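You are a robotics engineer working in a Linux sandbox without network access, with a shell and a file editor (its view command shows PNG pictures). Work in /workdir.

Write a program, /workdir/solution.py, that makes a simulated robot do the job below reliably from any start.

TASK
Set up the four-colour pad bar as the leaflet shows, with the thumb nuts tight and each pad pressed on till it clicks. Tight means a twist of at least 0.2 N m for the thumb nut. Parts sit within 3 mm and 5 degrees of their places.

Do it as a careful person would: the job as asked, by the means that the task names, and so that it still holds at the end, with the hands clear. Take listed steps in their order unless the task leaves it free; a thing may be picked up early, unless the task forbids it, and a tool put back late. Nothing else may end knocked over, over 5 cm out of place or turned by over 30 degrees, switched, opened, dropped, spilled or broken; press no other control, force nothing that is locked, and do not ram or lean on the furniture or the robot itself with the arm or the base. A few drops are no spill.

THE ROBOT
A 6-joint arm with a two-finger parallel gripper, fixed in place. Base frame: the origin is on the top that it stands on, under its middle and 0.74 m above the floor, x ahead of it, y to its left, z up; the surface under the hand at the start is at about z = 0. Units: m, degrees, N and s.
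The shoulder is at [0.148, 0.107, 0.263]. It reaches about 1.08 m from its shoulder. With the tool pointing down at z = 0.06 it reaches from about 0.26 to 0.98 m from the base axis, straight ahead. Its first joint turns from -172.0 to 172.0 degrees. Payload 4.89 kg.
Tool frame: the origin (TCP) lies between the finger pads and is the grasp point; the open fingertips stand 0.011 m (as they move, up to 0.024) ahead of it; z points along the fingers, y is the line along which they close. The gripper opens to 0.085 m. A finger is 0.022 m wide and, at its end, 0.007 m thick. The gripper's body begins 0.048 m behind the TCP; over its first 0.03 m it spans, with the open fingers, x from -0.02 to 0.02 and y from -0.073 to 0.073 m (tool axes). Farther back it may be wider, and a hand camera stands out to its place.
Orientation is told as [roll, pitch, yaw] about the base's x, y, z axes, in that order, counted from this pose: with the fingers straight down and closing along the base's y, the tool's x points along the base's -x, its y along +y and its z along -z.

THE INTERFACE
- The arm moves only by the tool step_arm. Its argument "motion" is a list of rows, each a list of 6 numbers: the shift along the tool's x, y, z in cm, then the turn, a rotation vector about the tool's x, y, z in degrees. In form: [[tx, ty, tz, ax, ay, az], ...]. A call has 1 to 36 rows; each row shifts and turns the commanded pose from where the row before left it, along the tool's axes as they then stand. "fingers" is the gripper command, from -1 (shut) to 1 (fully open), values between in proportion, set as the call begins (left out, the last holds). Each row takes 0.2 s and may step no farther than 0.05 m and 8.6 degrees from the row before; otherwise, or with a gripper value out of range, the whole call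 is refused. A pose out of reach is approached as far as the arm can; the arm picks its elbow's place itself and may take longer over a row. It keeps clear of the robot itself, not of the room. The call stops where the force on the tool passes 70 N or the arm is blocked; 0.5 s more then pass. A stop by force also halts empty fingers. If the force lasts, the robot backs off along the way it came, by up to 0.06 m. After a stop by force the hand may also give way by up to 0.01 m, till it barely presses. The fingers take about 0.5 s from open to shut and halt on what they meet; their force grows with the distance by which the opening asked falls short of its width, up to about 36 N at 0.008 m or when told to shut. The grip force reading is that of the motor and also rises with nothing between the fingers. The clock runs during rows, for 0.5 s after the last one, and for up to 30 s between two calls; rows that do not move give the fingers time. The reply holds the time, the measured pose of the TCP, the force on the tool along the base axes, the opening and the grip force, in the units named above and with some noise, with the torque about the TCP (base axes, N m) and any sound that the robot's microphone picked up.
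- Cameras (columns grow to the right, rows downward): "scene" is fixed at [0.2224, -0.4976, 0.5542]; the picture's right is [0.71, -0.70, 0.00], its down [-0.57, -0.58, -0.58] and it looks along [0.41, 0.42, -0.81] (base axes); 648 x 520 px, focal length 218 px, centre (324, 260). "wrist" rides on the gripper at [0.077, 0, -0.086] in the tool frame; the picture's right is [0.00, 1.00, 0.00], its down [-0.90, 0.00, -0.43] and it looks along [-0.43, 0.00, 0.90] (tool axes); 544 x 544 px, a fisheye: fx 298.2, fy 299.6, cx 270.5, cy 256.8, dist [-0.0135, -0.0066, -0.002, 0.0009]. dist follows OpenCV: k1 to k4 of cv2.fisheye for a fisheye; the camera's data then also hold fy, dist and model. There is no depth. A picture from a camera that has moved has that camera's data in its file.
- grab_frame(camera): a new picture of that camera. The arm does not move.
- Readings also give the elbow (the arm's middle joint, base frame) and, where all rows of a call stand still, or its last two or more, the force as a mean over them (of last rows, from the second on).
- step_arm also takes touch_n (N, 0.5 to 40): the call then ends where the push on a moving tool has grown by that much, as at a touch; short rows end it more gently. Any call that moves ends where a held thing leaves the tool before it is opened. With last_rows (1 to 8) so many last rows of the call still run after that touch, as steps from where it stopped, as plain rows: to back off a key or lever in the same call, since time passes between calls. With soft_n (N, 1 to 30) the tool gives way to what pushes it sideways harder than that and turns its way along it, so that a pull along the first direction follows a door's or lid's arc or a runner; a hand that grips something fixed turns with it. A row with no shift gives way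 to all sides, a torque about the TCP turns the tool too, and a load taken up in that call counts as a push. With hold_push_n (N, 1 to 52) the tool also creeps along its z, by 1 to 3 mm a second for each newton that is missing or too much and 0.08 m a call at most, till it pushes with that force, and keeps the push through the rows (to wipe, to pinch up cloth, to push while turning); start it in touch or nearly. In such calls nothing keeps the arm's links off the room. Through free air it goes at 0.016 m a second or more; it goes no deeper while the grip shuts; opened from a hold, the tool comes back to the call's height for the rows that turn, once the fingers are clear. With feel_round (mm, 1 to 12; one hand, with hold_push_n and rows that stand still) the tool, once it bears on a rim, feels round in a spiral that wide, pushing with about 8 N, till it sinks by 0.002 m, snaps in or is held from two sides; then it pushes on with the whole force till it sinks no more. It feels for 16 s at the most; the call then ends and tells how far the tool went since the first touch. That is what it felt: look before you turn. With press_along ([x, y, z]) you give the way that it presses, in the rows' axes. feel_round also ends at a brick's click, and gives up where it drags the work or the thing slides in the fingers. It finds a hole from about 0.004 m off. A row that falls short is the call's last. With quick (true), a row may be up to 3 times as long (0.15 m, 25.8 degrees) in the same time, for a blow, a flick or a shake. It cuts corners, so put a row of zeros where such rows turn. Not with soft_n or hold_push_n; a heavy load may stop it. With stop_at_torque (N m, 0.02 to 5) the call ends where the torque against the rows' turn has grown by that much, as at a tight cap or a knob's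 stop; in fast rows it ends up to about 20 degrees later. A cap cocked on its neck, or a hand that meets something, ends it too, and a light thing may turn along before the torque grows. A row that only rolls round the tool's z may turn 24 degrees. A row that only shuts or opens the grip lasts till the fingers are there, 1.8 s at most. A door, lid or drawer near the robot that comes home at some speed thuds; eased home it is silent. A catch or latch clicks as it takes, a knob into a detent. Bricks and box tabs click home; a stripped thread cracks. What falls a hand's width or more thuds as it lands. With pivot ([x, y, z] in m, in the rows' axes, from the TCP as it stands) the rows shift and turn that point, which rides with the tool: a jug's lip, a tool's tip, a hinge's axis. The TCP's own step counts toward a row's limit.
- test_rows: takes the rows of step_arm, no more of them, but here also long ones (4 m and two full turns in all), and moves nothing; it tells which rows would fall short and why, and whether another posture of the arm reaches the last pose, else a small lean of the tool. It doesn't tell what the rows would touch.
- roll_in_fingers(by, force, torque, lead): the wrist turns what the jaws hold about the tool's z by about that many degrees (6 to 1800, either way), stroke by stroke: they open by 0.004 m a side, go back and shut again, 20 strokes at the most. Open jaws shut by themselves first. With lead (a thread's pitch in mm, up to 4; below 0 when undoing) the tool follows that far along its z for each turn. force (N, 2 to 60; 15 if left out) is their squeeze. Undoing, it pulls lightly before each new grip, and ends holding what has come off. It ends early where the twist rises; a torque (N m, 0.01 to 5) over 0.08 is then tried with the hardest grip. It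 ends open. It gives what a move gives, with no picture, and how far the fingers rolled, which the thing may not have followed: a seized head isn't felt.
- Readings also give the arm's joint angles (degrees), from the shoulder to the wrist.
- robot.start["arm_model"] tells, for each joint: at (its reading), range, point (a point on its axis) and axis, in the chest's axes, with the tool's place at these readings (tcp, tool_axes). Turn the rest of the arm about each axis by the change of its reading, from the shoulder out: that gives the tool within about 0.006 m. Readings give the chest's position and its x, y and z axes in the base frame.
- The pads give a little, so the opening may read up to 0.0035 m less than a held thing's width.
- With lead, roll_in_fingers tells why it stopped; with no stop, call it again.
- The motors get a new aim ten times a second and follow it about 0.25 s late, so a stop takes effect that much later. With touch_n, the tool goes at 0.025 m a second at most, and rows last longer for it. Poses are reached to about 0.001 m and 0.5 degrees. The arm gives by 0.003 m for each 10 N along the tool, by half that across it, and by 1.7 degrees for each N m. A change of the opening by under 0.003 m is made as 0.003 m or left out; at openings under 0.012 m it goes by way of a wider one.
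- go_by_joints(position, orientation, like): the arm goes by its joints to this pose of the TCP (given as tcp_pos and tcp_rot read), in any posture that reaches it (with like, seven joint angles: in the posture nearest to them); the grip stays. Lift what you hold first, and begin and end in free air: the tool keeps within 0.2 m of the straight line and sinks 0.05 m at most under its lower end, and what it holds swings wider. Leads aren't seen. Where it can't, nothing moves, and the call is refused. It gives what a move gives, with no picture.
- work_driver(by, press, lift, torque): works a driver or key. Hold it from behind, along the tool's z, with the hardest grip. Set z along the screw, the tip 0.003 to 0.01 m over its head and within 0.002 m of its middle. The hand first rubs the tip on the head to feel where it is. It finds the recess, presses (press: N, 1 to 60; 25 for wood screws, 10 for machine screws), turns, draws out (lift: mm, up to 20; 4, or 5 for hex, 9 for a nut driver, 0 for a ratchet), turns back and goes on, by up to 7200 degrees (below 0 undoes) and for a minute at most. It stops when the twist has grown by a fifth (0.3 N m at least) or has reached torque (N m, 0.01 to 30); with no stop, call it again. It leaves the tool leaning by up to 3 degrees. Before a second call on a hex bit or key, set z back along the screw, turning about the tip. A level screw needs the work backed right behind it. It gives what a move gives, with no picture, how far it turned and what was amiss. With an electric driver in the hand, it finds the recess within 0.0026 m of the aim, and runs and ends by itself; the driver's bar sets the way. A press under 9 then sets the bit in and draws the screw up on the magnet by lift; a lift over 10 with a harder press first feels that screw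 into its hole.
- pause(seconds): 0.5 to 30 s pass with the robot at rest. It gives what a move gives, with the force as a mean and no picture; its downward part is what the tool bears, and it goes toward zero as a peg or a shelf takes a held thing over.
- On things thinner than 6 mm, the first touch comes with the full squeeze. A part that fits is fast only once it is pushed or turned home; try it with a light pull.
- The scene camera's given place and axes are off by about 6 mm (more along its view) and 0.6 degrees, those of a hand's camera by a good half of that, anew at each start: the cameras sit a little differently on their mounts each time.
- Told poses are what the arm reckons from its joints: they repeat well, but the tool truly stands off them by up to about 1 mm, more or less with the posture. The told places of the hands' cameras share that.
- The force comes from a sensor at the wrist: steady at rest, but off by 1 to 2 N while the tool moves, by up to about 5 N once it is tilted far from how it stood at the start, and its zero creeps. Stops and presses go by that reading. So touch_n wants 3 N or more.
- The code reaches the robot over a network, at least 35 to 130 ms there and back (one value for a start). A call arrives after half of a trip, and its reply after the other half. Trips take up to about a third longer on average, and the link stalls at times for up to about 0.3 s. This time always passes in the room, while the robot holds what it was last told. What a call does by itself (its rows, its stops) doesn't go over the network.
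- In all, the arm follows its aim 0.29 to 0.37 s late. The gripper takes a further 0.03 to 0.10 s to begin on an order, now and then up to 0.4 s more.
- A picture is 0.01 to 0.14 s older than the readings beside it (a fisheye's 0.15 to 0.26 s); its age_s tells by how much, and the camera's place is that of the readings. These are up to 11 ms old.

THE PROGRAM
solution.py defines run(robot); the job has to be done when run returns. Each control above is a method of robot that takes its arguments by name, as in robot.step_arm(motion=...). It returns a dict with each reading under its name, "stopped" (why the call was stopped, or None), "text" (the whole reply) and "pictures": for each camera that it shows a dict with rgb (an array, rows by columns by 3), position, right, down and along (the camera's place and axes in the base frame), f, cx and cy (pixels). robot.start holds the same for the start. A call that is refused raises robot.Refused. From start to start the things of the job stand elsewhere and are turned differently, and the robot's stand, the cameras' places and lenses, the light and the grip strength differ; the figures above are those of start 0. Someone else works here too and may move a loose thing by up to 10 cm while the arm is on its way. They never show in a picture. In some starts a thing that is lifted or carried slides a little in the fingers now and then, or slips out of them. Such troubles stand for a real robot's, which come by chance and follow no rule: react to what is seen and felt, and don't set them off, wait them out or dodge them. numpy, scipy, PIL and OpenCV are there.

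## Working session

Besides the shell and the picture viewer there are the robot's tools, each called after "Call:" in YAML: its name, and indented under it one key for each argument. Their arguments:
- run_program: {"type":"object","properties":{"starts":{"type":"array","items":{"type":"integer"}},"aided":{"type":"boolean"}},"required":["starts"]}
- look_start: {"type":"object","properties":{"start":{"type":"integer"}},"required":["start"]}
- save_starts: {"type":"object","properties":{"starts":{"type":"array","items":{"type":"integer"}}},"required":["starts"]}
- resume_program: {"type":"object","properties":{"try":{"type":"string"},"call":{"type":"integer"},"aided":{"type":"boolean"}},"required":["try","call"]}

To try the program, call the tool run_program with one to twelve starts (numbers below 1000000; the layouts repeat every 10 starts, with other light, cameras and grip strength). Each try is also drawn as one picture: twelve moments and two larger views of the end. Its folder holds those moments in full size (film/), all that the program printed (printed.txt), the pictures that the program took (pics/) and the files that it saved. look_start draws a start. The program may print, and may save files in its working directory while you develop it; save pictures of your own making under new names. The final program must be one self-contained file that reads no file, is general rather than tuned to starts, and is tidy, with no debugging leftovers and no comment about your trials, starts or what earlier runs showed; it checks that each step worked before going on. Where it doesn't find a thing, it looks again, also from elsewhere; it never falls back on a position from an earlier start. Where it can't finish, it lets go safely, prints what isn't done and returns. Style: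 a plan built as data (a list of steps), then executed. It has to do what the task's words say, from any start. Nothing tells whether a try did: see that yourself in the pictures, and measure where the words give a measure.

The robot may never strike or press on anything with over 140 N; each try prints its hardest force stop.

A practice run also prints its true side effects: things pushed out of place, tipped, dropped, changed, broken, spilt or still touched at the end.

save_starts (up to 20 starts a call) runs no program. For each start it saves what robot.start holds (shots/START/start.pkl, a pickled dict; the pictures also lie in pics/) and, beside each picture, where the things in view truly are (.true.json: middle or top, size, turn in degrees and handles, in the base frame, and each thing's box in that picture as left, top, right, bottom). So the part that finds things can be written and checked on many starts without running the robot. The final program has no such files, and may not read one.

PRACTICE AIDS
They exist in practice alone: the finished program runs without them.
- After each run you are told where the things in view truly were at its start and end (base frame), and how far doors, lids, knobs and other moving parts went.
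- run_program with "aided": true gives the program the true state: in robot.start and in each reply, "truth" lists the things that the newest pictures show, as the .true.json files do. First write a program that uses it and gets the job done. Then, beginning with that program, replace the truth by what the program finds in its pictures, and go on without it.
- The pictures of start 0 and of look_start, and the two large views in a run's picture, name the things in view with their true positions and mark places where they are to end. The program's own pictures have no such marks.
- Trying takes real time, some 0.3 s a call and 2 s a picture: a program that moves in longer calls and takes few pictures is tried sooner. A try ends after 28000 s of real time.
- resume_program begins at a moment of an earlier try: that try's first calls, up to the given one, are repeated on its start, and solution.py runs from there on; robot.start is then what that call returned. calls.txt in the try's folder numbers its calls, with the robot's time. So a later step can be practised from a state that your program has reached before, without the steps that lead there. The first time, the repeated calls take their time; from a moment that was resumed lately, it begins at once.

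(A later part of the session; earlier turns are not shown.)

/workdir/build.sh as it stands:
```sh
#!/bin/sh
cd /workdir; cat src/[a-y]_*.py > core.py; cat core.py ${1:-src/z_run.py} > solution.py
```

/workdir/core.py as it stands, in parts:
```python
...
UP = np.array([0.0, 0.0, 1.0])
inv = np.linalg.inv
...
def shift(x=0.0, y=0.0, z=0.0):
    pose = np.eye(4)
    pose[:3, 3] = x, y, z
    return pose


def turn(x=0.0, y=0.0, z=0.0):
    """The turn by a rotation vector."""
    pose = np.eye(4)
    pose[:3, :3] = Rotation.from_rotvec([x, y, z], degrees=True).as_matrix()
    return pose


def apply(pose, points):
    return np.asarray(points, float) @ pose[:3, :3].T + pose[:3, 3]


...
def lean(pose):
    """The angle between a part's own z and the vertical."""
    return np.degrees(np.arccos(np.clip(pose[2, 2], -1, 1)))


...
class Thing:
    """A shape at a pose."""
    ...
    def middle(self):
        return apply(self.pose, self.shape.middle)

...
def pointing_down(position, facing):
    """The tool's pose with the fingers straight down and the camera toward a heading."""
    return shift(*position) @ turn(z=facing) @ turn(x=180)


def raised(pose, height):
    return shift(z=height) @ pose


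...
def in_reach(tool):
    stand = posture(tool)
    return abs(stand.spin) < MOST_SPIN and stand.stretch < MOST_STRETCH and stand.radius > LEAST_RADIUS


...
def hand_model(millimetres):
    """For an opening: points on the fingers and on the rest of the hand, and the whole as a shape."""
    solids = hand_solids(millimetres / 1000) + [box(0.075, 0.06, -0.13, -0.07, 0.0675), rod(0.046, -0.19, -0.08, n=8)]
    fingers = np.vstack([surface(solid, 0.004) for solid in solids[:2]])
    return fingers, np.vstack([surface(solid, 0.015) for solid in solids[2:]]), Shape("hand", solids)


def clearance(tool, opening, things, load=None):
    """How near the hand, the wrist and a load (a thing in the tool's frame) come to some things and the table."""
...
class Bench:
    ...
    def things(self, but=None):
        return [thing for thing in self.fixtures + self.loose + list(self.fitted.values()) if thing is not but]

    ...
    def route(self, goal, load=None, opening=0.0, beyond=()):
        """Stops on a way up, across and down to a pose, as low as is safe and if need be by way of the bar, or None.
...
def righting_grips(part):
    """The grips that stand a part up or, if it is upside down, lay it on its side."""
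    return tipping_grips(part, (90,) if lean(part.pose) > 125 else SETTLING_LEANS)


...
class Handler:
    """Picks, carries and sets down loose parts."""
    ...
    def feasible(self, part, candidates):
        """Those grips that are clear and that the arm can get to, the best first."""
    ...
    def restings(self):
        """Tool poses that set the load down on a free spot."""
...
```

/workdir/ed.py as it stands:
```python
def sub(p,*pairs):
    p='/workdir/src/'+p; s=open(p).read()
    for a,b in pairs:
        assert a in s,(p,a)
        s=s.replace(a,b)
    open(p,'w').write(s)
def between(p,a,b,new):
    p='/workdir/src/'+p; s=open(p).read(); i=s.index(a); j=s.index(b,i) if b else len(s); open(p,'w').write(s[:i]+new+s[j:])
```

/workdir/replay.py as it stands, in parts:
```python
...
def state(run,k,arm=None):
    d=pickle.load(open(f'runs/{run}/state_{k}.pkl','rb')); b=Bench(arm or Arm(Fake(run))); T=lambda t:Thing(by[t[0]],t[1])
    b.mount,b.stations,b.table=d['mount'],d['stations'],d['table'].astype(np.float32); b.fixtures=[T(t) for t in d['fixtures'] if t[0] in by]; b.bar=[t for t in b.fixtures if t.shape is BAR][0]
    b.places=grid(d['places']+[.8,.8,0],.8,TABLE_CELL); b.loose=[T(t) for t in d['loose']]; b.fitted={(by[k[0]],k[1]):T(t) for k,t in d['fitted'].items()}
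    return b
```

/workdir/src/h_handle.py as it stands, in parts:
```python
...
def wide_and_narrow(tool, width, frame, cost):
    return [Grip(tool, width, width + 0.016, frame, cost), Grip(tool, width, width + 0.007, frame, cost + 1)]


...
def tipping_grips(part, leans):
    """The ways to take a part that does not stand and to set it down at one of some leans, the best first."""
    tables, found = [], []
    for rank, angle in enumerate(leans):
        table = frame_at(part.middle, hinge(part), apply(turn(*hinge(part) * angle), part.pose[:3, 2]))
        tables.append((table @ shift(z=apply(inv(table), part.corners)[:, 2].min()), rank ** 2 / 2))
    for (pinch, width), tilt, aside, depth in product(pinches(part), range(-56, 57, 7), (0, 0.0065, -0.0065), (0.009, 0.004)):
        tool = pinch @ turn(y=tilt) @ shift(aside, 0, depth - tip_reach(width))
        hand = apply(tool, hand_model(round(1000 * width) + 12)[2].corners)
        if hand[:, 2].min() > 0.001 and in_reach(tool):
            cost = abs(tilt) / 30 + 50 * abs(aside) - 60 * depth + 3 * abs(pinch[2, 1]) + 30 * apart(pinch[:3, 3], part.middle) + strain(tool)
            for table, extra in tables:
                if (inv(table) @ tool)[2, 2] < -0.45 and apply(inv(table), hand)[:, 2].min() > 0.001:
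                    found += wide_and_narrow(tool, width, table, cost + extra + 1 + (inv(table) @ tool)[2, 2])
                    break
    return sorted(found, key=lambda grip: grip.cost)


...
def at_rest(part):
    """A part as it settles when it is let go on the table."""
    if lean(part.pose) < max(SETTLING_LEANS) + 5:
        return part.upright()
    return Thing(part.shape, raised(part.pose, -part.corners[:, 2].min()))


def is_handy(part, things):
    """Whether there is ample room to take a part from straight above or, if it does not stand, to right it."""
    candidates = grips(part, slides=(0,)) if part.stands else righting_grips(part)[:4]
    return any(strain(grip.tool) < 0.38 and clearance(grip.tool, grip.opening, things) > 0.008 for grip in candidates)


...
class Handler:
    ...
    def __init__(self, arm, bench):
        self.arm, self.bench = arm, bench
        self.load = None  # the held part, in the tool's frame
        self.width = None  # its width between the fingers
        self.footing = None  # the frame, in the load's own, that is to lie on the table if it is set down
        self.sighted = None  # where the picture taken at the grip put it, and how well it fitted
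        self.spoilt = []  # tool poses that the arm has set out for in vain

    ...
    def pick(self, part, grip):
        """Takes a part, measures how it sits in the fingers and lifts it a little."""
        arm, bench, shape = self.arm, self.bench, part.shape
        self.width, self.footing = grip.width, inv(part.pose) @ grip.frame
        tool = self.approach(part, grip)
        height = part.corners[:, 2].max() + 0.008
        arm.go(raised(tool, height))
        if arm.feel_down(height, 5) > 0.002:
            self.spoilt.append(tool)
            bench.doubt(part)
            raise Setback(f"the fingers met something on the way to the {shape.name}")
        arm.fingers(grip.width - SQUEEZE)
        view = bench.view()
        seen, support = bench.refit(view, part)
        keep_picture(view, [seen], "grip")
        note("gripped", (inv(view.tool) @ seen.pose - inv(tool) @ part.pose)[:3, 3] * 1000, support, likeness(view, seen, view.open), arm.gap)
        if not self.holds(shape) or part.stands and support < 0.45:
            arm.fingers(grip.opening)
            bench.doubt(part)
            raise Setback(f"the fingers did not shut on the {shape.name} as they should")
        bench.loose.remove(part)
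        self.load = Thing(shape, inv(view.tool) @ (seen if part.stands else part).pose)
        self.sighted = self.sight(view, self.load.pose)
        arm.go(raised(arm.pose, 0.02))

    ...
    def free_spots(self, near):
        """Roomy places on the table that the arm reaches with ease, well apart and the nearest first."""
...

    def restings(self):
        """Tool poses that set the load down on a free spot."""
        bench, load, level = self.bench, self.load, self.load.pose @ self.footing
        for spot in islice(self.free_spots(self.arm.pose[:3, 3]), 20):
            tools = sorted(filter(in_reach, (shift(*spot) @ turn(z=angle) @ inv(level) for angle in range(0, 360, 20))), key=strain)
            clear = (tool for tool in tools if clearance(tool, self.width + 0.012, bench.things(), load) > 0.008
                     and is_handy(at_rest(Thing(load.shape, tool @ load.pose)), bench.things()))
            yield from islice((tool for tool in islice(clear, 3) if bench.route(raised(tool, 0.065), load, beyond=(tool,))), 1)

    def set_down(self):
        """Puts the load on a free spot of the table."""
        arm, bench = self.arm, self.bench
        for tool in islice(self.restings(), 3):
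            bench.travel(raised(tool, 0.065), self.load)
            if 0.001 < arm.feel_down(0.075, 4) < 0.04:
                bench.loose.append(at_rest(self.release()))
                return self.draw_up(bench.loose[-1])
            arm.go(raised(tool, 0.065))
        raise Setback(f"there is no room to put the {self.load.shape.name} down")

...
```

```bash
cd /workdir && cat src/g_bench.py src/i_mount.py src/x_debug.py src/z_run.py
```

```text
# ---------------------------------------------------------------- what is known of the table

SURVEY_HEIGHT, TRAVEL_HEIGHT, TABLE_CELL = 0.33, 0.09, 0.005
MOUNT_FREEDOM = (0.004,) * 3 + (0.5,) * 3


class Bench:
    """The things on the table, as the hand's camera has seen them."""

    def __init__(self, arm):
        self.arm, self.mount = arm, CAMERA_MOUNT
        self.bar = self.places = self.table = None
        self.fixtures = [Thing(PEDESTAL, np.eye(4))]
        self.loose, self.fitted, self.lost, self.stations = [], {}, {}, {}

    def things(self, but=None):
        return [thing for thing in self.fixtures + self.loose + list(self.fitted.values()) if thing is not but]

    def known(self, but=None):
        """The things that may be masked in a picture."""
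        return [thing for thing in self.things(but) if thing.shape not in (PEDESTAL, WALL)]

    def view(self):
        return self.arm.view(self.mount)

    def route(self, goal, load=None, opening=0.0, beyond=()):
        """Stops on a way up, across and down to a pose, as low as is safe and if need be by way of the bar, or None.

        The arm must also be able to go on through the poses beyond.
        """
        start, gap, things = self.arm.pose, max(self.arm.gap, opening), self.things()
        lowest = max(start[2, 3], goal[2, 3], TRAVEL_HEIGHT if apart(start[:3, 3], goal[:3, 3]) > 0.03 else 0)
        margin = np.clip(min(clearance(pose, gap, things, load) for pose in (start, goal)) - 0.002, 0.002, 0.015)
        for detour in ([], [self.bar.middle[:2]]) if self.bar else ([],):
            for height in np.arange(lowest, max(lowest, SURVEY_HEIGHT) + 0.01, 0.03):
                up, over = (raised(pose, height - pose[2, 3]) for pose in (start, goal))
                stops = [up, *(unspun(np.array([*place, height]), -UP)[0] for place in detour), over]
                stops = [within_reach(pose) if height > 0.2 else pose for pose in stops]
                if all(clearance(pose, gap, things, load) > margin for pose in way_through(stops[0], stops[1:])):
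                    stops = [pose for pose, before in zip(stops, [start] + stops) if differ(pose, before) and differ(pose, goal)] + [goal]
                    if self.arm.can_go(*stops, *beyond):
                        return stops
                    break
        return None

    def travel(self, goal, load=None, opening=0.0):
        stops = self.route(goal, load, opening)
        if not stops:
            raise Setback("there is no free way for the arm")
        self.arm.go(*stops, **({"step": CARRYING_STEP} if load else {"fingers": finger_command(opening)}))

    def look_down(self, position, facing):
        """A picture from a place, or from as near to it as the arm can get."""
        instead = self.bar.middle + 0.2 * UP if self.bar else self.arm.pose[:3, 3]
        for share in (0, 0.2, 0.4, 0.7, 1):
            goal = within_reach(pointing_down((1 - share) * np.array(position) + share * instead, facing))
            stops = self.route(goal, opening=FULL_OPENING)
            if stops:
                self.arm.go(*stops, fingers=finger_command(FULL_OPENING))
                break
        return self.view()

    def look_along_bar(self, places, height):
        """Pictures from places in the bar's frame, out with the camera toward its back and home with it toward its front."""
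        back = heading(self.bar.pose[:, 1])
        return [self.look_down(apply(self.bar.pose, [x, y, height]), back + side)
                for side, order in ((0, 1), (180, -1)) for x, y in places(side)[::order]]

    def overview(self):
        return self.look_along_bar(lambda side: [(x, -0.06) for x in (-0.27, 0, 0.27)], SURVEY_HEIGHT)

    def find_bar(self):
        """Finds the bar in the start's pictures or else from round about, and checks it from above."""
        def candidates():
            yield find_bar(View(self.arm.robot.start["pictures"]["scene"]))
            yield find_bar(self.look_down([*self.arm.pose[:2, 3], SURVEY_HEIGHT], heading(self.arm.pose[:, 0])))
            for bearing in (0, -50, -100, -150, 50, 100, 150):
                yield find_bar(self.look_down(SHOULDER * [1, 1, 0] + 0.55 * toward(bearing) + UP * SURVEY_HEIGHT, bearing + 180))

        for bar in filter(None, candidates()):
            if 0.25 < apart(bar.middle, SHOULDER) < 1.0:
                view = self.look_down([*bar.middle[:2], SURVEY_HEIGHT], heading(SHOULDER - bar.middle))
                bar = find_bar(view)
                bar, marks = facing_front([view], bar) if bar else (None, 0)
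                note("bar marks", marks)
                if marks > 0.12:
                    return bar
        raise Setback("the bar was not found")

    def calibrate(self, views, things, reaches):
        """Finds how the camera truly sits on the hand."""
        things, support = fit_all(views, things, reaches=reaches, mount_freedom=MOUNT_FREEDOM)
        self.mount = inv(views[0].tool) @ views[0].pose
        note("mount", (self.mount - CAMERA_MOUNT)[:3, 3] * 1000, turn_between(CAMERA_MOUNT, self.mount), np.array(support))
        return things

    def survey(self):
        """Finds the bar, the leaflet, the free table and the parts, and measures the camera and the studs."""
        self.fixtures, self.loose = self.fixtures[:1], []
        self.bar = self.find_bar()
        views = self.overview()
        spacers = [next(chain(*(sightings(view, shape, [self.bar]) for view in views)), None) for shape in SPACERS.values()]
        self.calibrate(views, [*filter(None, spacers)], (8, 6, 3, 2))
        self.bar, _ = facing_front(views, fit(views, self.bar, (6, 3, 2))[0])
        self.fixtures = [self.fixtures[0], Thing(WALL, self.bar.pose), self.bar, *filter(None, [find_leaflet(views, self.bar)])]
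        self.loose = find_parts(views, KIT, self.known())
        self.map_table(views)

        stations = [station_frame(colour)[0, 3] for colour in COLOURS]
        close = self.look_along_bar(lambda side: [(x, 0.02 if side else -0.04) for x in stations], 0.13)
        plates = [part for part in self.loose if part.shape.is_plate]
        target = min(plates, key=lambda part: abs(apart(part.middle, SHOULDER) - 0.55) + (part.shape is HOLDER), default=self.bar)
        near = [self.look_down(target.middle + UP * height, heading(SHOULDER - target.middle) + angle)
                for angle, height in ((-135, 0.12), (-45, 0.17), (45, 0.12), (135, 0.17))]
        studs, _ = fit(close, Thing(STUDS, self.bar.pose), reaches=(6, 4, 2))
        studs, *fits = self.calibrate(close + near + views, [studs] + plates, (4, 3, 2, 2))
        for part, better in zip([self.bar] + plates, [studs] + fits):
            part.pose = better.pose
        for k, colour in enumerate(COLOURS):
            local, support = fit([close[k], close[-1 - k]], studs, freedom=(0.001, 0.001, 0, 0, 0, 0), reaches=(2, 2))
            note(colour, "station", (inv(studs.pose) @ local.pose)[:2, 3] * 1000, support)
            self.stations[colour] = local.pose @ station_frame(colour)

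    def map_table(self, views):
        """For each place, how far it lies inside the table that is bare but for the bar and the parts."""
        self.places = grid(self.bar.middle, 0.8, TABLE_CELL)
        votes = sum(sample((view.colours["table"] - 0.6) * view.without(self.known()), view.project(self.places)) for view in views)
        bare = cv2.medianBlur((votes > 0).astype(np.uint8), 5)
        for thing in [self.bar] + self.loose:
            outline = cv2.convexHull(self.cells(thing.corners).round().astype(np.int32))
            cv2.polylines(cv2.fillConvexPoly(bare, outline, 1), [outline], True, 1, 7)
        self.table = cv2.distanceTransform(bare, cv2.DIST_L2, 5) * TABLE_CELL

    def cells(self, points):
        return (np.atleast_2d(points) - self.places[0, 0])[:, :2] / TABLE_CELL

    def inside_table(self, points):
        return sample(self.table, self.cells(points))

    def missing(self):
        """How many parts of each shape are not accounted for."""
        counts = {shape: count - sum(thing.shape is shape for thing in self.things()) for shape, count in KIT.items()}
        return {shape: count for shape, count in counts.items() if count > 0}

    def refit(self, view, part):
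        """The best fit of a part to a picture, where it is thought to be or up to a centimetre off, and its support."""
        others = self.known(part)
        near, wide = fit([view], part, (4, 2, 2), others=others), fit([view], part, others=others)
        return wide if wide[1] > near[1] - 0.02 else near

    def confirm(self, view, part):
        """Fits a part to a picture and tells whether that bears it out."""
        better, support = self.refit(view, part)
        alike = likeness(view, better, view.without(self.beside(part)))
        note("look", part.shape.name, (better.middle - part.middle) * 1000, support, alike) if support < 0.6 or alike < 0.8 or differ(better.pose, part.pose, 0.004, 5) else None
        there = support > 0.4 and alike > 0.75 or support > 0.75 and filled(view, better) > 0.9 or support > 0.55 and not part.stands
        if there:
            part.pose = better.pose
        return there

    def beside(self, part):
        return [thing for thing in self.known(part) if apart(thing.middle, part.middle) < 0.09]

    def lose(self, shape, place):
        """Notes that a part was last seen at a place and has to be looked for."""
        self.lost[shape] = place

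    def doubt(self, part):
        self.loose.remove(part)
        self.lose(part.shape, part.middle)

    def update(self, view, but=None):
        """Checks the loose parts that a picture shows well and finds those that have been moved."""
        for part in [part for part in self.loose if part is not but]:
            free = view.without(self.beside(part))
            slant = apart(part.middle, view.eye) / view.eye[2]
            in_view = slant < 0.9 and in_sight(view, part, view.open) > 0.9 and in_sight(view, part, free) > 0.7
            if in_view and not hidden(view.eye, part.corners, self.known(part)).any():
                if not self.confirm(view, part) and likeness(view, part, free) < 0.4:
                    note("gone", part.shape.name, part.middle)
                    self.doubt(part)
        self.loose += find_parts([view], self.missing(), self.known())

    def searches(self, near):
        """Sets of pictures that may show a lost part: first round the place where it was last seen."""
        if near is not None:
            yield [self.look_down([*near[:2], 0.25], heading(SHOULDER - near) + angle) for angle in (-80, 80)]
        yield self.overview()
        yield self.look_along_bar(lambda side: [(x, -0.17 if side else 0.03) for x in (-0.4, -0.2, 0, 0.2, 0.4)], 0.24)

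    def examine(self, shape, place):
        """Looks at a place from all round for a part that may lie any way up; tells whether it is there."""
        facings = heading(SHOULDER - place) + np.array([-135, -45, 45, 135])
        views = [self.look_down([*(place + 0.05 * toward(facing))[:2], 0.16], facing) for facing in facings]
        part = find_any_way_up(views, shape, self.known(), place)
        keep_picture(views[1], [part] if part else [], "examine")
        if part and all(other.distance([part.middle]) > 0 for other in self.known() if other.shape in KIT):
            self.loose.append(part)
        return part in self.loose

    def search(self, shape):
        """Looks for a part till one is found."""
        for views in self.searches(self.lost.pop(shape, None)):
            standing = [part.middle for part in find_parts(views, {shape: 1}, self.known())]
            others = (place for place in blobs(views, shape, self.known(), self.bar.middle)
                      if self.inside_table(place + ring(0.04, 0)).any())
            if any(self.examine(shape, place) for place in islice(chain(standing, others), 3)):
                return

    def parts(self, shape):
        """The loose parts of a shape, after looking for one that has been lost or if none is known."""
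        if shape in self.missing() and (shape in self.lost or not any(part.shape is shape for part in self.loose)):
            self.search(shape)
        parts = [part for part in self.loose if part.shape is shape]
        if not parts:
            raise Setback(f"no {shape.name} was found")
        return parts


# ---------------------------------------------------------------- putting parts on the bar

# seat: the part's pose on its carrier, which is the station unless a shape is named.
# entry and rest: the heights over its seat at which it meets its stud or peg and at which it lies when let go.
Step = namedtuple("Step", "shape colour carrier seat entry rest fasten")
NUT_TORQUE, LEAST_TORQUE, THREAD_START, PAD_CATCH = 0.3, 0.23, 0.0073, 0.0015
OFFSETS = [0.0005 * k ** 0.5 * toward(137.5 * k) for k in (0, *range(21))]  # an even spiral
SWINGS = (0, 0.8, -0.8, 1.6, -1.6, 0, 2.4, -2.4)


class Fitter:
    """Carries out the steps of the plan."""

    def __init__(self, arm, bench):
        self.arm, self.bench, self.handler = arm, bench, Handler(arm, bench)

    def carry_out(self, step):
        """Does what is left to do of a step and checks the outcome."""
        bench, key = self.bench, (step.shape, step.colour)
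        if key not in bench.fitted:
            self.set_on(step)
        if step.fasten:
            self.inspect(step)
            step.fasten(self, step)
        height = self.inspect(step)
        if height > 0.0025:
            if not step.fasten:
                bench.loose.append(Thing(step.shape, raised(bench.fitted.pop(key).pose, height)))
            raise Setback(f"the {step.shape.name} is not down on its seat")

    def seat(self, step):
        return (self.bench.fitted[step.carrier, step.colour].pose if step.carrier else self.bench.stations[step.colour]) @ step.seat

    def over(self, step, height):
        """The tool with its open fingertips at a height over a seat, closing across the holder, with the wrist at ease."""
        seat = self.seat(step)
        position = apply(seat, [0, 0, height + tip_reach(step.shape.width)])
        return min((pointing_down(position, heading(seat[:, 0]) + angle) for angle in (0, 180)), key=strain)

    def set_on(self, step):
        """Takes a step's part, carries it over its place and lets it down on its stud or peg."""
        bench, handler, seat = self.bench, self.handler, self.seat(step)
        handler.obtain(step.shape, lambda part, grip: not step.shape.is_plate or in_reach(seat @ inv(part.pose) @ grip.tool))
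        if not step.shape.is_plate:
            seat = seat @ turn(z=heading(self.over(step, 0)[:, 0]) - heading((seat @ inv(handler.load.pose))[:, 0]))
        bench.travel(raised(seat @ inv(handler.load.pose), step.entry + 0.025), handler.load)
        self.arm.heard = ""
        try:
            self.lower(step, seat)
        except Setback:
            if handler.holds(step.shape):  # otherwise it may have dropped into place, which a look will tell
                raise
        bench.fitted[step.shape, step.colour] = handler.release()

    def lower(self, step, seat):
        """Lowers the load till it comes to rest, feeling for the stud or peg and then, by turning a plate, for the pin."""
        arm, handler = self.arm, self.handler
        offsets, swings = cycle(OFFSETS), cycle(SWINGS)
        offset, swing, left = next(offsets), 0, step.entry + 0.021
        handler.check_load()
        for _ in range(len(OFFSETS) + 4):
            aim = shift(*offset) @ seat @ shift(STUD_X) @ turn(z=swing) @ shift(-STUD_X)
            arm.go(raised(aim @ inv(handler.load.pose), left + 0.004))
            entered = left < step.entry - 0.004
            left = arm.feel_down((arm.pose @ handler.load.pose - aim)[2, 3] + 0.003, 8 if entered else 4) - 0.003
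            note("left", left * 1000, "of", step.entry * 1000, "off", (arm.reading @ handler.load.pose - seat)[:2, 3] * 1000, swing, arm.force)
            if handler.check_load():
                left = (arm.pose @ handler.load.pose - aim)[2, 3]
            if left < step.rest + 0.0015:
                return
            if left > step.entry + 0.007:
                break
            if step.shape.is_plate and left < step.entry - 0.008:
                swing = next(swings)
            else:
                offset = next(offsets)
        raise Setback(f"the {step.shape.name} does not go on")

    def inspect(self, step):
        """Looks at a part on the bar and tells how far it stands above its seat. Notes how the holder under it lies."""
        arm, bench, shape, seat = self.arm, self.bench, step.shape, self.seat(step)
        part, above = bench.fitted[shape, step.colour], self.over(step, shape.height + 0.035)
        if apart(arm.pose[:3, 3], above[:3, 3]) < 0.03:
            above = placed(arm.pose, [*arm.pose[:2, 3], above[2, 3]])
        bench.travel(above, opening=shape.width + 0.016)
        view, others = bench.view(), bench.known(part)
        fits = (fit([view], Thing(shape, raised(seat, height)), (4, 3, 2, 2), others=others, freedom=(0.0001, 0.0003, 0.005, 0, 0, 1))
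                for height in (0, 0.004, 0.008))
        seen, support = max(fits, key=lambda pair: pair[1])
        keep_picture(view, [seen], "set")
        note("inspect", (inv(seat) @ seen.pose)[:3, 3] * 1000, support, filled(view, seen))
        if support < 0.45 or filled(view, seen) < 0.7:
            del bench.fitted[shape, step.colour]
            bench.lose(shape, seat[:3, 3])
            raise Setback(f"the {shape.name} is not in its place")
        part.pose = seat
        if shape is NUT:
            holder = bench.fitted[HOLDER, step.colour]
            holder.pose = fit([view], holder, (6, 4, 2, 2), others=bench.known(holder))[0].pose
            note("holder", (inv(bench.stations[step.colour]) @ holder.pose)[:2, 3] * 1000, turn_between(bench.stations[step.colour], holder.pose))
        return seen.pose[2, 3] - seat[2, 3]

    def tighten(self, step):
        """Runs a nut down its thread till the twist is reached. The fingertips are kept clear of the holder."""
        arm, opening = self.arm, NUT_WIDTH + 0.012
        start = placed(self.over(step, 0), self.bench.fitted[NUT, step.colour].pose[:3, 3])
        start[2, 3] = self.over(step, 0.0065)[2, 3]
        for _ in range(5):
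            arm.go(start, fingers=finger_command(opening))
            stop = arm.roll(by=900, lead=THREAD_MM, torque=NUT_TORQUE)
            note("sank", (start - arm.pose)[2, 3] * 1000, arm.reply.get("fingers rolled"), stop)
            if stop:
                twist = re.search(r"about ([\d.]+) N m", stop)
                if "torque asked for" in stop or twist and float(twist[1]) >= LEAST_TORQUE:
                    return
                break
        raise Setback("the nut does not get tight")

    def press_home(self, step):
        """Presses on a pad's crown with the shut fingers until it clicks."""
        arm, pad_on = self.arm, self.bench.fitted[step.shape, step.colour]
        crown = placed(self.over(step, 0), apply(pad_on.pose, [0, 0, step.shape.height + tip_reach(0)]))
        arm.go(raised(arm.pose, crown[2, 3] + 0.012 - arm.pose[2, 3]))
        arm.go(raised(crown, 0.006), fingers=finger_command(0))
        for force in (28, 38):
            if "snap" not in arm.heard:
                arm.feel_down(0.03, force, 0.0012)
                note("pushed", force, (arm.pose - crown)[2, 3] * 1000, arm.heard)
        arm.go(raised(crown, 0.02))
        if "snap" not in arm.heard:
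            raise Setback(f"the {step.shape.name} has not clicked")

    def back_off(self):
        """Opens fingers that hold no known part and rises clear of the table."""
        arm, handler = self.arm, self.handler
        if handler.load and not handler.holds(handler.load.shape):
            self.bench.lose(handler.load.shape, arm.pose[:3, 3])
            handler.load = None
        if not handler.load and arm.reply["grasp_force"] > 3 and arm.gap > 0.004:
            arm.fingers(arm.gap + 0.012)
        if arm.pose[2, 3] < 0.12:
            arm.follow(way(arm.pose, raised(arm.pose, min(0.12 - arm.pose[2, 3], 0.06))))

    def free_hand(self):
        """Leaves the hand empty and high above the bar, whatever it was last doing."""
        self.back_off()
        if self.handler.load:
            self.handler.set_down()
        if self.bench.bar:
            self.bench.look_down(self.bench.bar.middle + 0.2 * UP, heading(self.arm.pose[:, 0]))

    def let_go(self):
        """As a last resort, lowers the load on to whatever is under it and leaves it there."""
        arm = self.arm
        if self.handler.load:
            arm.feel_down(arm.pose[2, 3], 4)
            self.handler.release()
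        arm.follow(way(arm.pose, raised(arm.pose, 0.08)))


import pickle, traceback
np.set_printoptions(precision=2, suppress=True, linewidth=200)
COUNTER = [0]
def log(*a):
    with open("log.txt", "a") as f: print(*a, file=f)
def note(*a):
    log("  .", *[round(float(x), 3) if isinstance(x, (float, np.floating)) else x for x in a])
def trace(arm, options):
    r = arm.reply; COUNTER[0] += 1
    known = ('t','tcp_pos','tcp_rot','wrist_force','torque','finger_gap','grasp_force','joint angles','elbow','chest position','chest axes',"joints allow a turn about the tool's z of",'mean force','force stops so far','stops so far')
    extra = [('TOUCH' if 'changed by as much' in x else x[:300]) for x in r['text'].split('\n') if x.split(':')[0] not in known and x.strip()]
    if extra or set(options) - {'fingers', 'touch_n'}:
        log(f"    t{r['t']:.0f}", r['tcp_pos'], 'F', arm.force, 'T', r['torque'], 'gap', r['finger_gap'], r['grasp_force'], {k: v for k, v in options.items() if k != 'press_along'}, *extra)
def keep_picture(view, things, name):
    im = cv2.resize(view.rgb.astype(np.uint8)[:, :, ::-1], None, fx=2, fy=2, interpolation=cv2.INTER_CUBIC)
    for t in things:
        for pts, ways, o, w in model_edges(view, t):
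            for u in view.project(apply(t.pose, pts)): cv2.circle(im, tuple(np.round(((u + .5) * 2 - .5) * 8).astype(int).tolist()), 6, (0, 0, 255) if o else (255, 0, 255), -1, shift=3)
    cv2.imwrite(f"k{COUNTER[0]:03d}_{name}.jpg", im)
    pickle.dump((dict(rgb=view.rgb.astype(np.uint8), pose=view.pose, tool=view.tool, open=view.open), [(t.shape.name, t.pose) for t in things]), open(f"k{COUNTER[0]:03d}_{name}.pkl", "wb"))

def dump_state(bench, name):
    pack = lambda t: (t.shape.name, t.pose)
    pickle.dump(dict(mount=bench.mount, places=bench.places[0, 0], table=bench.table.astype(np.float16), stations=bench.stations, fixtures=[pack(t) for t in bench.fixtures],
                     loose=[pack(t) for t in bench.loose], fitted={(k[0].name, k[1]): pack(t) for k, t in bench.fitted.items()}, t=bench.arm.reply["t"]), open(f"state_{name}.pkl", "wb"))

BUDGET = [0]
_can_go = Arm.can_go
def can_go(self, *goals):
    BUDGET[0] += 1
    if BUDGET[0] > 1500: raise SystemExit("too many tests")
    return _can_go(self, *goals)
Arm.can_go = can_go


# ---------------------------------------------------------------- the plan

def holder_top(colour):
    return SPACER_HEIGHT[colour] + HOLDER_HEIGHT


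PLAN = [
    *(Step(SPACERS[c], c, None, shift(), holder_top(c) + STUD_OVER_HOLDER, 0, None) for c in COLOURS),
    *(Step(HOLDER, c, None, shift(z=SPACER_HEIGHT[c]), HOLDER_HEIGHT + STUD_OVER_HOLDER, 0, None) for c in COLOURS),
    *(Step(NUT, c, None, shift(STUD_X, 0, holder_top(c)), STUD_OVER_HOLDER, THREAD_START, Fitter.tighten) for c in COLOURS),
    *(Step(PADS[c], c, HOLDER, shift(PEG_X, 0, HOLDER_HEIGHT), PEG_HEIGHT, PAD_CATCH, Fitter.press_home) for c in COLOURS),
]
ATTEMPTS = 8


def persist(action, recover):
    """Tries an action, recovering after each setback; gives the last setback if it never works."""
    for number in range(ATTEMPTS):
        try:
            if number:
                recover()
            action()
            return None
        except Exception as setback:  # a refused call or an unreadable picture counts as one, too
            note("SETBACK", setback if isinstance(setback, Setback) else traceback.format_exc())
            last = setback
    return last


def execute(plan, fitter):
    """Carries out the steps in their order; gives those that are not done and the reason."""
    for number, step in enumerate(plan):
        dump_state(fitter.bench, len(PLAN) - len(plan) + number)
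        log("  . ==", step.shape.name, step.colour, fitter.arm.reply["t"])
        setback = persist(lambda: fitter.carry_out(step), fitter.free_hand)
        if setback:
            return plan[number:], setback
    return [], None


def run(robot):
    arm = Arm(robot)
    bench = Bench(arm)
    fitter = Fitter(arm, bench)
    setback = persist(bench.survey, fitter.back_off)
    note([p.shape.name for p in bench.loose])
    undone, setback = (PLAN, setback) if setback else execute(PLAN, fitter)
    if persist(fitter.free_hand, fitter.back_off):
        fitter.let_go()
    keep_picture(bench.view(), bench.fitted.values(), "end")
    if undone:
        print(f"Stopped, because {setback}. Not done:", ", ".join(f"the {step.shape.kind} of the {step.colour} station" for step in undone))
    else:
        print("The pad bar is set up: every nut is tight and every pad has clicked.")
```

```bash
cd /workdir && cat replay.py w5.py ed.py harness.py b2.py lg.sh; ls v/*.pkl; ls runs | tail -30
```

```text
from core import *
import core, json, glob, time
from PIL import Image
def picture(f):
    d=json.load(open(f)); d['rgb']=np.array(Image.open(f[:-4]+'png').convert('RGB')); return d
class Fake:
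    def __init__(s,run):
        fs=[f for f in sorted(glob.glob(f'runs/{run}/pics/*_wrist.json')) if 'true' not in f]
        s.fs=fs[1:]; w=picture(fs[0]); s.pose=View(w,CAMERA_MOUNT).tool; s.gap=.085
        s.start=s.reply(); s.start['pictures']=dict(wrist=w,scene=picture(f'runs/{run}/pics/000_scene.json'))
    def reply(s):
        return dict(t=0,tcp_pos=s.pose[:3,3],tcp_rot=Rotation.from_matrix((s.pose@turn(y=180))[:3,:3]).as_euler('xyz',degrees=True),finger_gap=s.gap,wrist_force=[0,0,0],text='',stopped=None)
    def step_arm(s,motion,**k):
        for r in motion: s.pose=s.pose@shift(*np.array(r[:3])/100)@turn(*r[3:])
        return s.reply()
    def grab_frame(s,camera): return dict(pictures=dict(wrist=picture(s.fs.pop(0))))
    def test_rows(s,motion): return ''
def surveyed(run):
    a=Arm(Fake(run)); b=Bench(a); b.survey(); return b
def draw(b,extra=()):
    im=cv2.cvtColor(np.clip(b.table*2500+(b.table>0)*60,0,255).astype(np.uint8),cv2.COLOR_GRAY2BGR); im=cv2.resize(im,None,fx=2,fy=2)
    for t in b.things()+list(extra): cv2.polylines(im,[cv2.convexHull((b.cells(t.corners)*2).round().astype(np.int32))],True,(0,0,255),1)
    return im[::-1].copy()
if __name__=='__main__':
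    import sys; from montage import mont
    cv2.imwrite('v/a.png',mont([draw(surveyed(r)) for r in sys.argv[1:]],3))
by={s.name:s for s in [*KIT,BAR,STUDS,LEAFLET,PEDESTAL]}
def state(run,k,arm=None):
    d=pickle.load(open(f'runs/{run}/state_{k}.pkl','rb')); b=Bench(arm or Arm(Fake(run))); T=lambda t:Thing(by[t[0]],t[1])
    b.mount,b.stations,b.table=d['mount'],d['stations'],d['table'].astype(np.float32); b.fixtures=[T(t) for t in d['fixtures'] if t[0] in by]; b.bar=[t for t in b.fixtures if t.shape is BAR][0]
    b.places=grid(d['places']+[.8,.8,0],.8,TABLE_CELL); b.loose=[T(t) for t in d['loose']]; b.fitted={(by[k[0]],k[1]):T(t) for k,t in d['fitted'].items()}
    return b
from stray import *
import core
from core import *
core.log=print
b0=state('018_start0',0)
for n,name,at in CASES:
    d=load(f'runs/023_start0/drop_{n}.pkl'); b=state('018_start0',0); shape=by[name]; views=d['views']
    T=truths(d); t=min(T,key=lambda t:apart(t['centre'],at))
    b.loose=[x for x in b.loose if any(apart(x.middle,u['centre'])<0.003 and u is not t for u in T)]
    known=b.known()
    bl=[p for p in islice(core.blobs(views,shape,known,b.bar.middle),8) if b.inside_table(p+ring(0.04,0)).any()]
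    print(name,'truth',t['centre'],t['tilt'],'blob rank',[int(apart(p,at)*1000) for p in bl])
    place=min(bl,key=lambda x:apart(x,at))
    p=find_any_way_up(views,shape,known,place)
    if not p or p.stands: continue
    pickle.dump((name,p.pose),open(f'v/odd_{name}.pkl','wb'))
    b.loose.append(p); b.arm.pose=pointing_down(b.bar.middle+0.15*UP,0); b.arm.gap=0.085; b.arm.can_go=lambda *g: True
    h=Handler(b.arm,b); t0=time.time(); gs=righting_grips(p); t1=time.time(); g=h.choose(p,gs)
    print('    n',len(gs),round(t1-t0,1),round(time.time()-t1,1),g and ('to',round(lean(inv(g.frame)@p.pose)),'tilt',round(lean(g.tool)),'final',round(lean(inv(g.frame)@g.tool)),'cam low' if g.tool[2,0]<0 else 'cam high',g.opening,round(g.cost,2),(inv(g.tool)@apply(p.pose,[0,0,.007]).tolist().__add__([1]))[:3]*1000))
def sub(p,*pairs):
    p='/workdir/src/'+p; s=open(p).read()
    for a,b in pairs:
        assert a in s,(p,a)
        s=s.replace(a,b)
    open(p,'w').write(s)
def between(p,a,b,new):
    p='/workdir/src/'+p; s=open(p).read(); i=s.index(a); j=s.index(b,i) if b else len(s); open(p,'w').write(s[:i]+new+s[j:])
"""python harness.py RUN K body.py : solution.py that restores state K of RUN; prints the call to resume from"""
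import sys,pickle,base64,zlib,subprocess,numpy as np
run,k,body=sys.argv[1:4]
d=pickle.load(open(f'runs/{run}/state_{k}.pkl','rb'))
blob=base64.b64encode(zlib.compress(pickle.dumps(d))).decode()
open('x2.py','w').write(f'''
def restore(robot):
    import base64, zlib
    d = pickle.loads(zlib.decompress(base64.b64decode("{blob}")))
    by = {{s.name: s for s in [*KIT, BAR, STUDS, LEAFLET, PEDESTAL, WALL]}}
    T = lambda t: Thing(by[t[0]], t[1])
    arm = Arm(robot); b = Bench(arm)
    b.mount, b.stations, b.table = d["mount"], d["stations"], d["table"].astype(np.float32)
    b.fixtures = [T(t) for t in d["fixtures"]]; b.bar = [t for t in b.fixtures if t.shape is BAR][0]
    b.places = grid(d["places"] + [.8, .8, 0], .8, TABLE_CELL); b.loose = [T(t) for t in d["loose"]]
    b.fitted = {{(by[k[0]], k[1]): T(t) for k, t in d["fitted"].items()}}
    return arm, b
FIRST = {k}
'''+open('src/z_run.py').read()+open(body).read())
subprocess.run(['./build.sh','x2.py'])
calls=[l.split() for l in open(f'runs/{run}/calls.txt')]
print('t',d['t'],'call',[c for c in calls if c[3]=='step_arm' and float(c[1])<=d['t']+0.06][-1])

def run(robot):
    arm, bench = restore(robot)
    fitter = Fitter(arm, bench)
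    bench.loose = []
    for shape, place in ((PADS["red"], (0.541, -0.306)), (NUT, (0.571, -0.359)), (HOLDER, (0.623, -0.511)), (PADS["green"], (0.154, -0.038))):
        bench.examine(shape, np.array([*place, 0.015]) + 0.007)
    bench.loose += find_parts(bench.overview(), bench.missing(), bench.known())
    note([p.shape.name for p in bench.loose])
    for shape in list(bench.missing()):
        if shape is not PADS["blue"]:
            bench.search(shape)
    note([(p.shape.name, round(lean(p.pose))) for p in bench.loose])
    dump_state(bench, 99)
    for part in [p for p in bench.loose if not p.stands]:
        def right():
            for _ in range(3):
                odd = [p for p in bench.parts(part.shape) if not p.stands]
                if not odd:
                    return
                if not fitter.handler.bring_in(odd[0]):
                    raise Setback("no way")
        log("  . ==", part.shape.name, arm.reply["t"])
        persist(right, fitter.free_hand)
    dump_state(bench, 98)
    for k, view in enumerate(bench.overview()[:3]):
        keep_picture(view, bench.loose, f"end{k}")
#!/bin/sh
# compact log
grep -v "^    t" /workdir/runs/$1/log.txt | grep -v "station\|mount\|bar marks\|\['green" | sed 's/^  \. //' | awk '/^==/{printf "\n%s | ",$0;next}{printf "%s; ",$0}' | cut -c1-${2:-420}; echo
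v/lay0.pkl
v/lay1.pkl
v/lay15.pkl
v/lay2.pkl
v/lay3.pkl
v/lay4.pkl
v/lay6.pkl
v/lay7.pkl
v/lay8.pkl
v/lay9.pkl
v/odd_green pad.pkl
v/odd_holder.pkl
v/odd_nut.pkl
v/odd_red pad.pkl
v/odd_yellow pad.pkl
v/odd_yellow spacer.pkl
014_start3
014_start4
014_start5
014_start6
014_start7
014_start8
014_start9
015_start0
015_start2
015_start3
015_start5
015_start6
015_start7
015_start8
015_start9
016_start3
017_start3
018_start0
018_start13
018_start3
018_start5
018_start8
018_start9
019_start0
020_start0
021_start0
022_start0
023_start0
024_start0
025_start0
```

```bash
cd /workdir && cat > w6.py <<'EOF'
from replay import *
import core
core.log=lambda *a:None
b=state('025_start0',99)
b.arm.pose=pointing_down(b.bar.middle+0.15*UP,0); b.arm.gap=0.085; b.arm.can_go=lambda *g: True
for p in [p for p in b.loose if not p.stands]:
    h=Handler(b.arm,b); t0=time.time(); gs=righting_grips(p)
    print(p.shape.name,round(lean(p.pose)),len(gs))
    for g in islice(h.feasible(p,gs),4):
        b.loose.remove(p); h.load=Thing(p.shape,inv(g.tool)@p.pose); h.width=g.width; h.footing=inv(p.pose)@g.frame; h.footings=[h.footing]
        t1=time.time(); r=next(h.restings(),None); b.loose.append(p)
        f=inv(g.frame)@g.tool
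        print('   to',round(lean(inv(g.frame)@p.pose)),'tilt',180-round(lean(g.tool)),'final',180-round(lean(f)),'rest',round(apply(f,hand_model(round(1000*g.width)+12)[1])[:,2].min(),4),round(g.cost,2),r is not None,round(time.time()-t1,1))
EOF
python w6.py
```

```text
Traceback (most recent call last):
  File "/workdir/w6.py", line 4, in <module>
    b=state('025_start0',99)
  File "/workdir/replay.py", line 29, in state
    d=pickle.load(open(f'runs/{run}/state_{k}.pkl','rb')); b=Bench(arm or Arm(Fake(run))); T=lambda t:Thing(by[t[0]],t[1])
                                                                              ~~~~^^^^^
  File "/workdir/replay.py", line 10, in __init__
    s.start=s.reply(); s.start['pictures']=dict(wrist=w,scene=picture(f'runs/{run}/pics/000_scene.json'))
                                                              ~~~~~~~^^^^^^^^^^^^^^^^^^^^^^^^^^^^^^^^^^^
  File "/workdir/replay.py", line 5, in picture
    d=json.load(open(f)); d['rgb']=np.array(Image.open(f[:-4]+'png').convert('RGB')); return d
                ~~~~^^^
FileNotFoundError: [Errno 2] No such file or directory: 'runs/025_start0/pics/000_scene.json'
```

```bash
cd /workdir && sed -i "s/b=state('025_start0',99)/b=state('025_start0',99,Arm(Fake('018_start0')))/" w6.py && python w6.py
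```

```text
red pad 25 626
   to 0 tilt 12 final 22 rest 0.0222 1.59 True 0.3
   to 0 tilt 19 final 8 rest 0.0235 1.74 True 0.3
   to 0 tilt 24 final 1 rest 0.025 1.96 True 0.3
   to 0 tilt 30 final 6 rest 0.0241 2.25 True 0.3
nut 91 94
   to 0 tilt 28 final 63 rest 0.0108 3.01 False 1.4
   to 14 tilt 14 final 63 rest 0.0125 3.17 True 0.3
   to 14 tilt 56 final 21 rest 0.0208 3.55 True 0.3
   to 28 tilt 21 final 42 rest 0.0112 4.29 True 0.4
holder 6 712
   to 0 tilt 0 final 6 rest 0.0238 -0.11 True 0.3
   to 0 tilt 0 final 6 rest 0.0238 0.14 True 0.3
   to 0 tilt 14 final 8 rest 0.0235 0.35 True 0.3
   to 0 tilt 14 final 20 rest 0.0201 0.42 True 0.3
green pad 96 24
yellow pad 97 102
   to 14 tilt 21 final 62 rest 0.011 2.02 False 1.4
   to 14 tilt 35 final 48 rest 0.0162 2.29 True 0.4
   to 28 tilt 7 final 62 rest 0.013 2.75 True 0.3
   to 45 tilt 7 final 59 rest 0.0179 5.2 True 0.4
```

```bash
cd /workdir && python - <<'EOF'
from ed import *
sub('h_handle.py',
('''        hand = apply(tool, hand_model(round(1000 * width) + 12)[2].corners)
        if hand[:, 2].min() > 0.001 and in_reach(tool):
''','''        fingers, rest, _ = hand_model(round(1000 * width) + 12)
        if apply(tool, fingers)[:, 2].min() > 0.001 and in_reach(tool):
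'''),
('''                if (inv(table) @ tool)[2, 2] < -0.45 and apply(inv(table), hand)[:, 2].min() > 0.001:
                    found += wide_and_narrow(tool, width, table, cost + extra + 1 + (inv(table) @ tool)[2, 2])
''','''                final = inv(table) @ tool
                if final[2, 2] < -0.45 and apply(final, fingers)[:, 2].min() > 0.001 and apply(final, rest)[:, 2].min() > 0.012:
                    found += wide_and_narrow(tool, width, table, cost + extra + 1 + final[2, 2])
'''),
('''        self.footing = None  # the frame, in the load's own, that is to lie on the table if it is set down
''','''        self.footings = None  # frames, in the load's own, to lay on the table: as is meant, and as it lay before
'''),
('''        self.width, self.footing = grip.width, inv(part.pose) @ grip.frame
''','''        self.width, self.footings = grip.width, inv(part.pose) @ [grip.frame, shift(*part.middle[:2])]
'''))
between('h_handle.py','    def restings(self):','    def set_down','''    def restings(self):
        """Tool poses that set the load down on a free spot: as is meant and handy or, failing that, as it lay before."""
        bench, load = self.bench, self.load
        for footing, choosy in zip(self.footings, (True, False)):
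            for spot in islice(self.free_spots(self.arm.pose[:3, 3]), 20):
                tools = (shift(*spot) @ turn(z=angle) @ inv(load.pose @ footing) for angle in range(0, 360, 20))
                clear = (tool for tool in sorted(filter(in_reach, tools), key=strain)
                         if clearance(tool, self.width + 0.012, bench.things(), load) > (0.008 if choosy else 0.001)
                         and (not choosy or is_handy(at_rest(Thing(load.shape, tool @ load.pose)), bench.things())))
                yield from islice((tool for tool in islice(clear, 3) if bench.route(raised(tool, 0.065), load, beyond=(tool,))), 1)

''')
EOF
./build.sh; sed -i 's/h.footings=\[h.footing\]/h.footings=[h.footing]/' w6.py; python w6.py
```

```text
red pad 25 664
   to 0 tilt 12 final 22 rest 0.0222 1.59 True 0.3
   to 0 tilt 19 final 8 rest 0.0235 1.74 True 0.2
   to 0 tilt 24 final 1 rest 0.025 1.96 True 0.2
   to 0 tilt 30 final 6 rest 0.0241 2.25 True 0.3
nut 91 104
   to 14 tilt 14 final 63 rest 0.0125 3.17 True 0.2
   to 14 tilt 28 final 49 rest 0.0166 3.3 True 0.2
   to 14 tilt 56 final 21 rest 0.0208 3.55 True 0.3
   to 28 tilt 42 final 21 rest 0.0219 4.35 True 0.3
holder 6 746
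   to 0 tilt 0 final 6 rest 0.0238 -0.11 True 0.3
   to 0 tilt 0 final 6 rest 0.0238 0.14 True 0.2
   to 0 tilt 14 final 8 rest 0.0235 0.35 True 0.2
   to 0 tilt 14 final 20 rest 0.0201 0.42 True 0.2
green pad 96 38
yellow pad 97 120
   to 14 tilt 21 final 62 rest 0.0144 2.04 True 0.2
   to 14 tilt 35 final 48 rest 0.0162 2.29 True 0.2
   to 28 tilt 7 final 62 rest 0.013 2.75 True 0.2
   to 45 tilt 7 final 59 rest 0.0179 5.2 True 0.2
```

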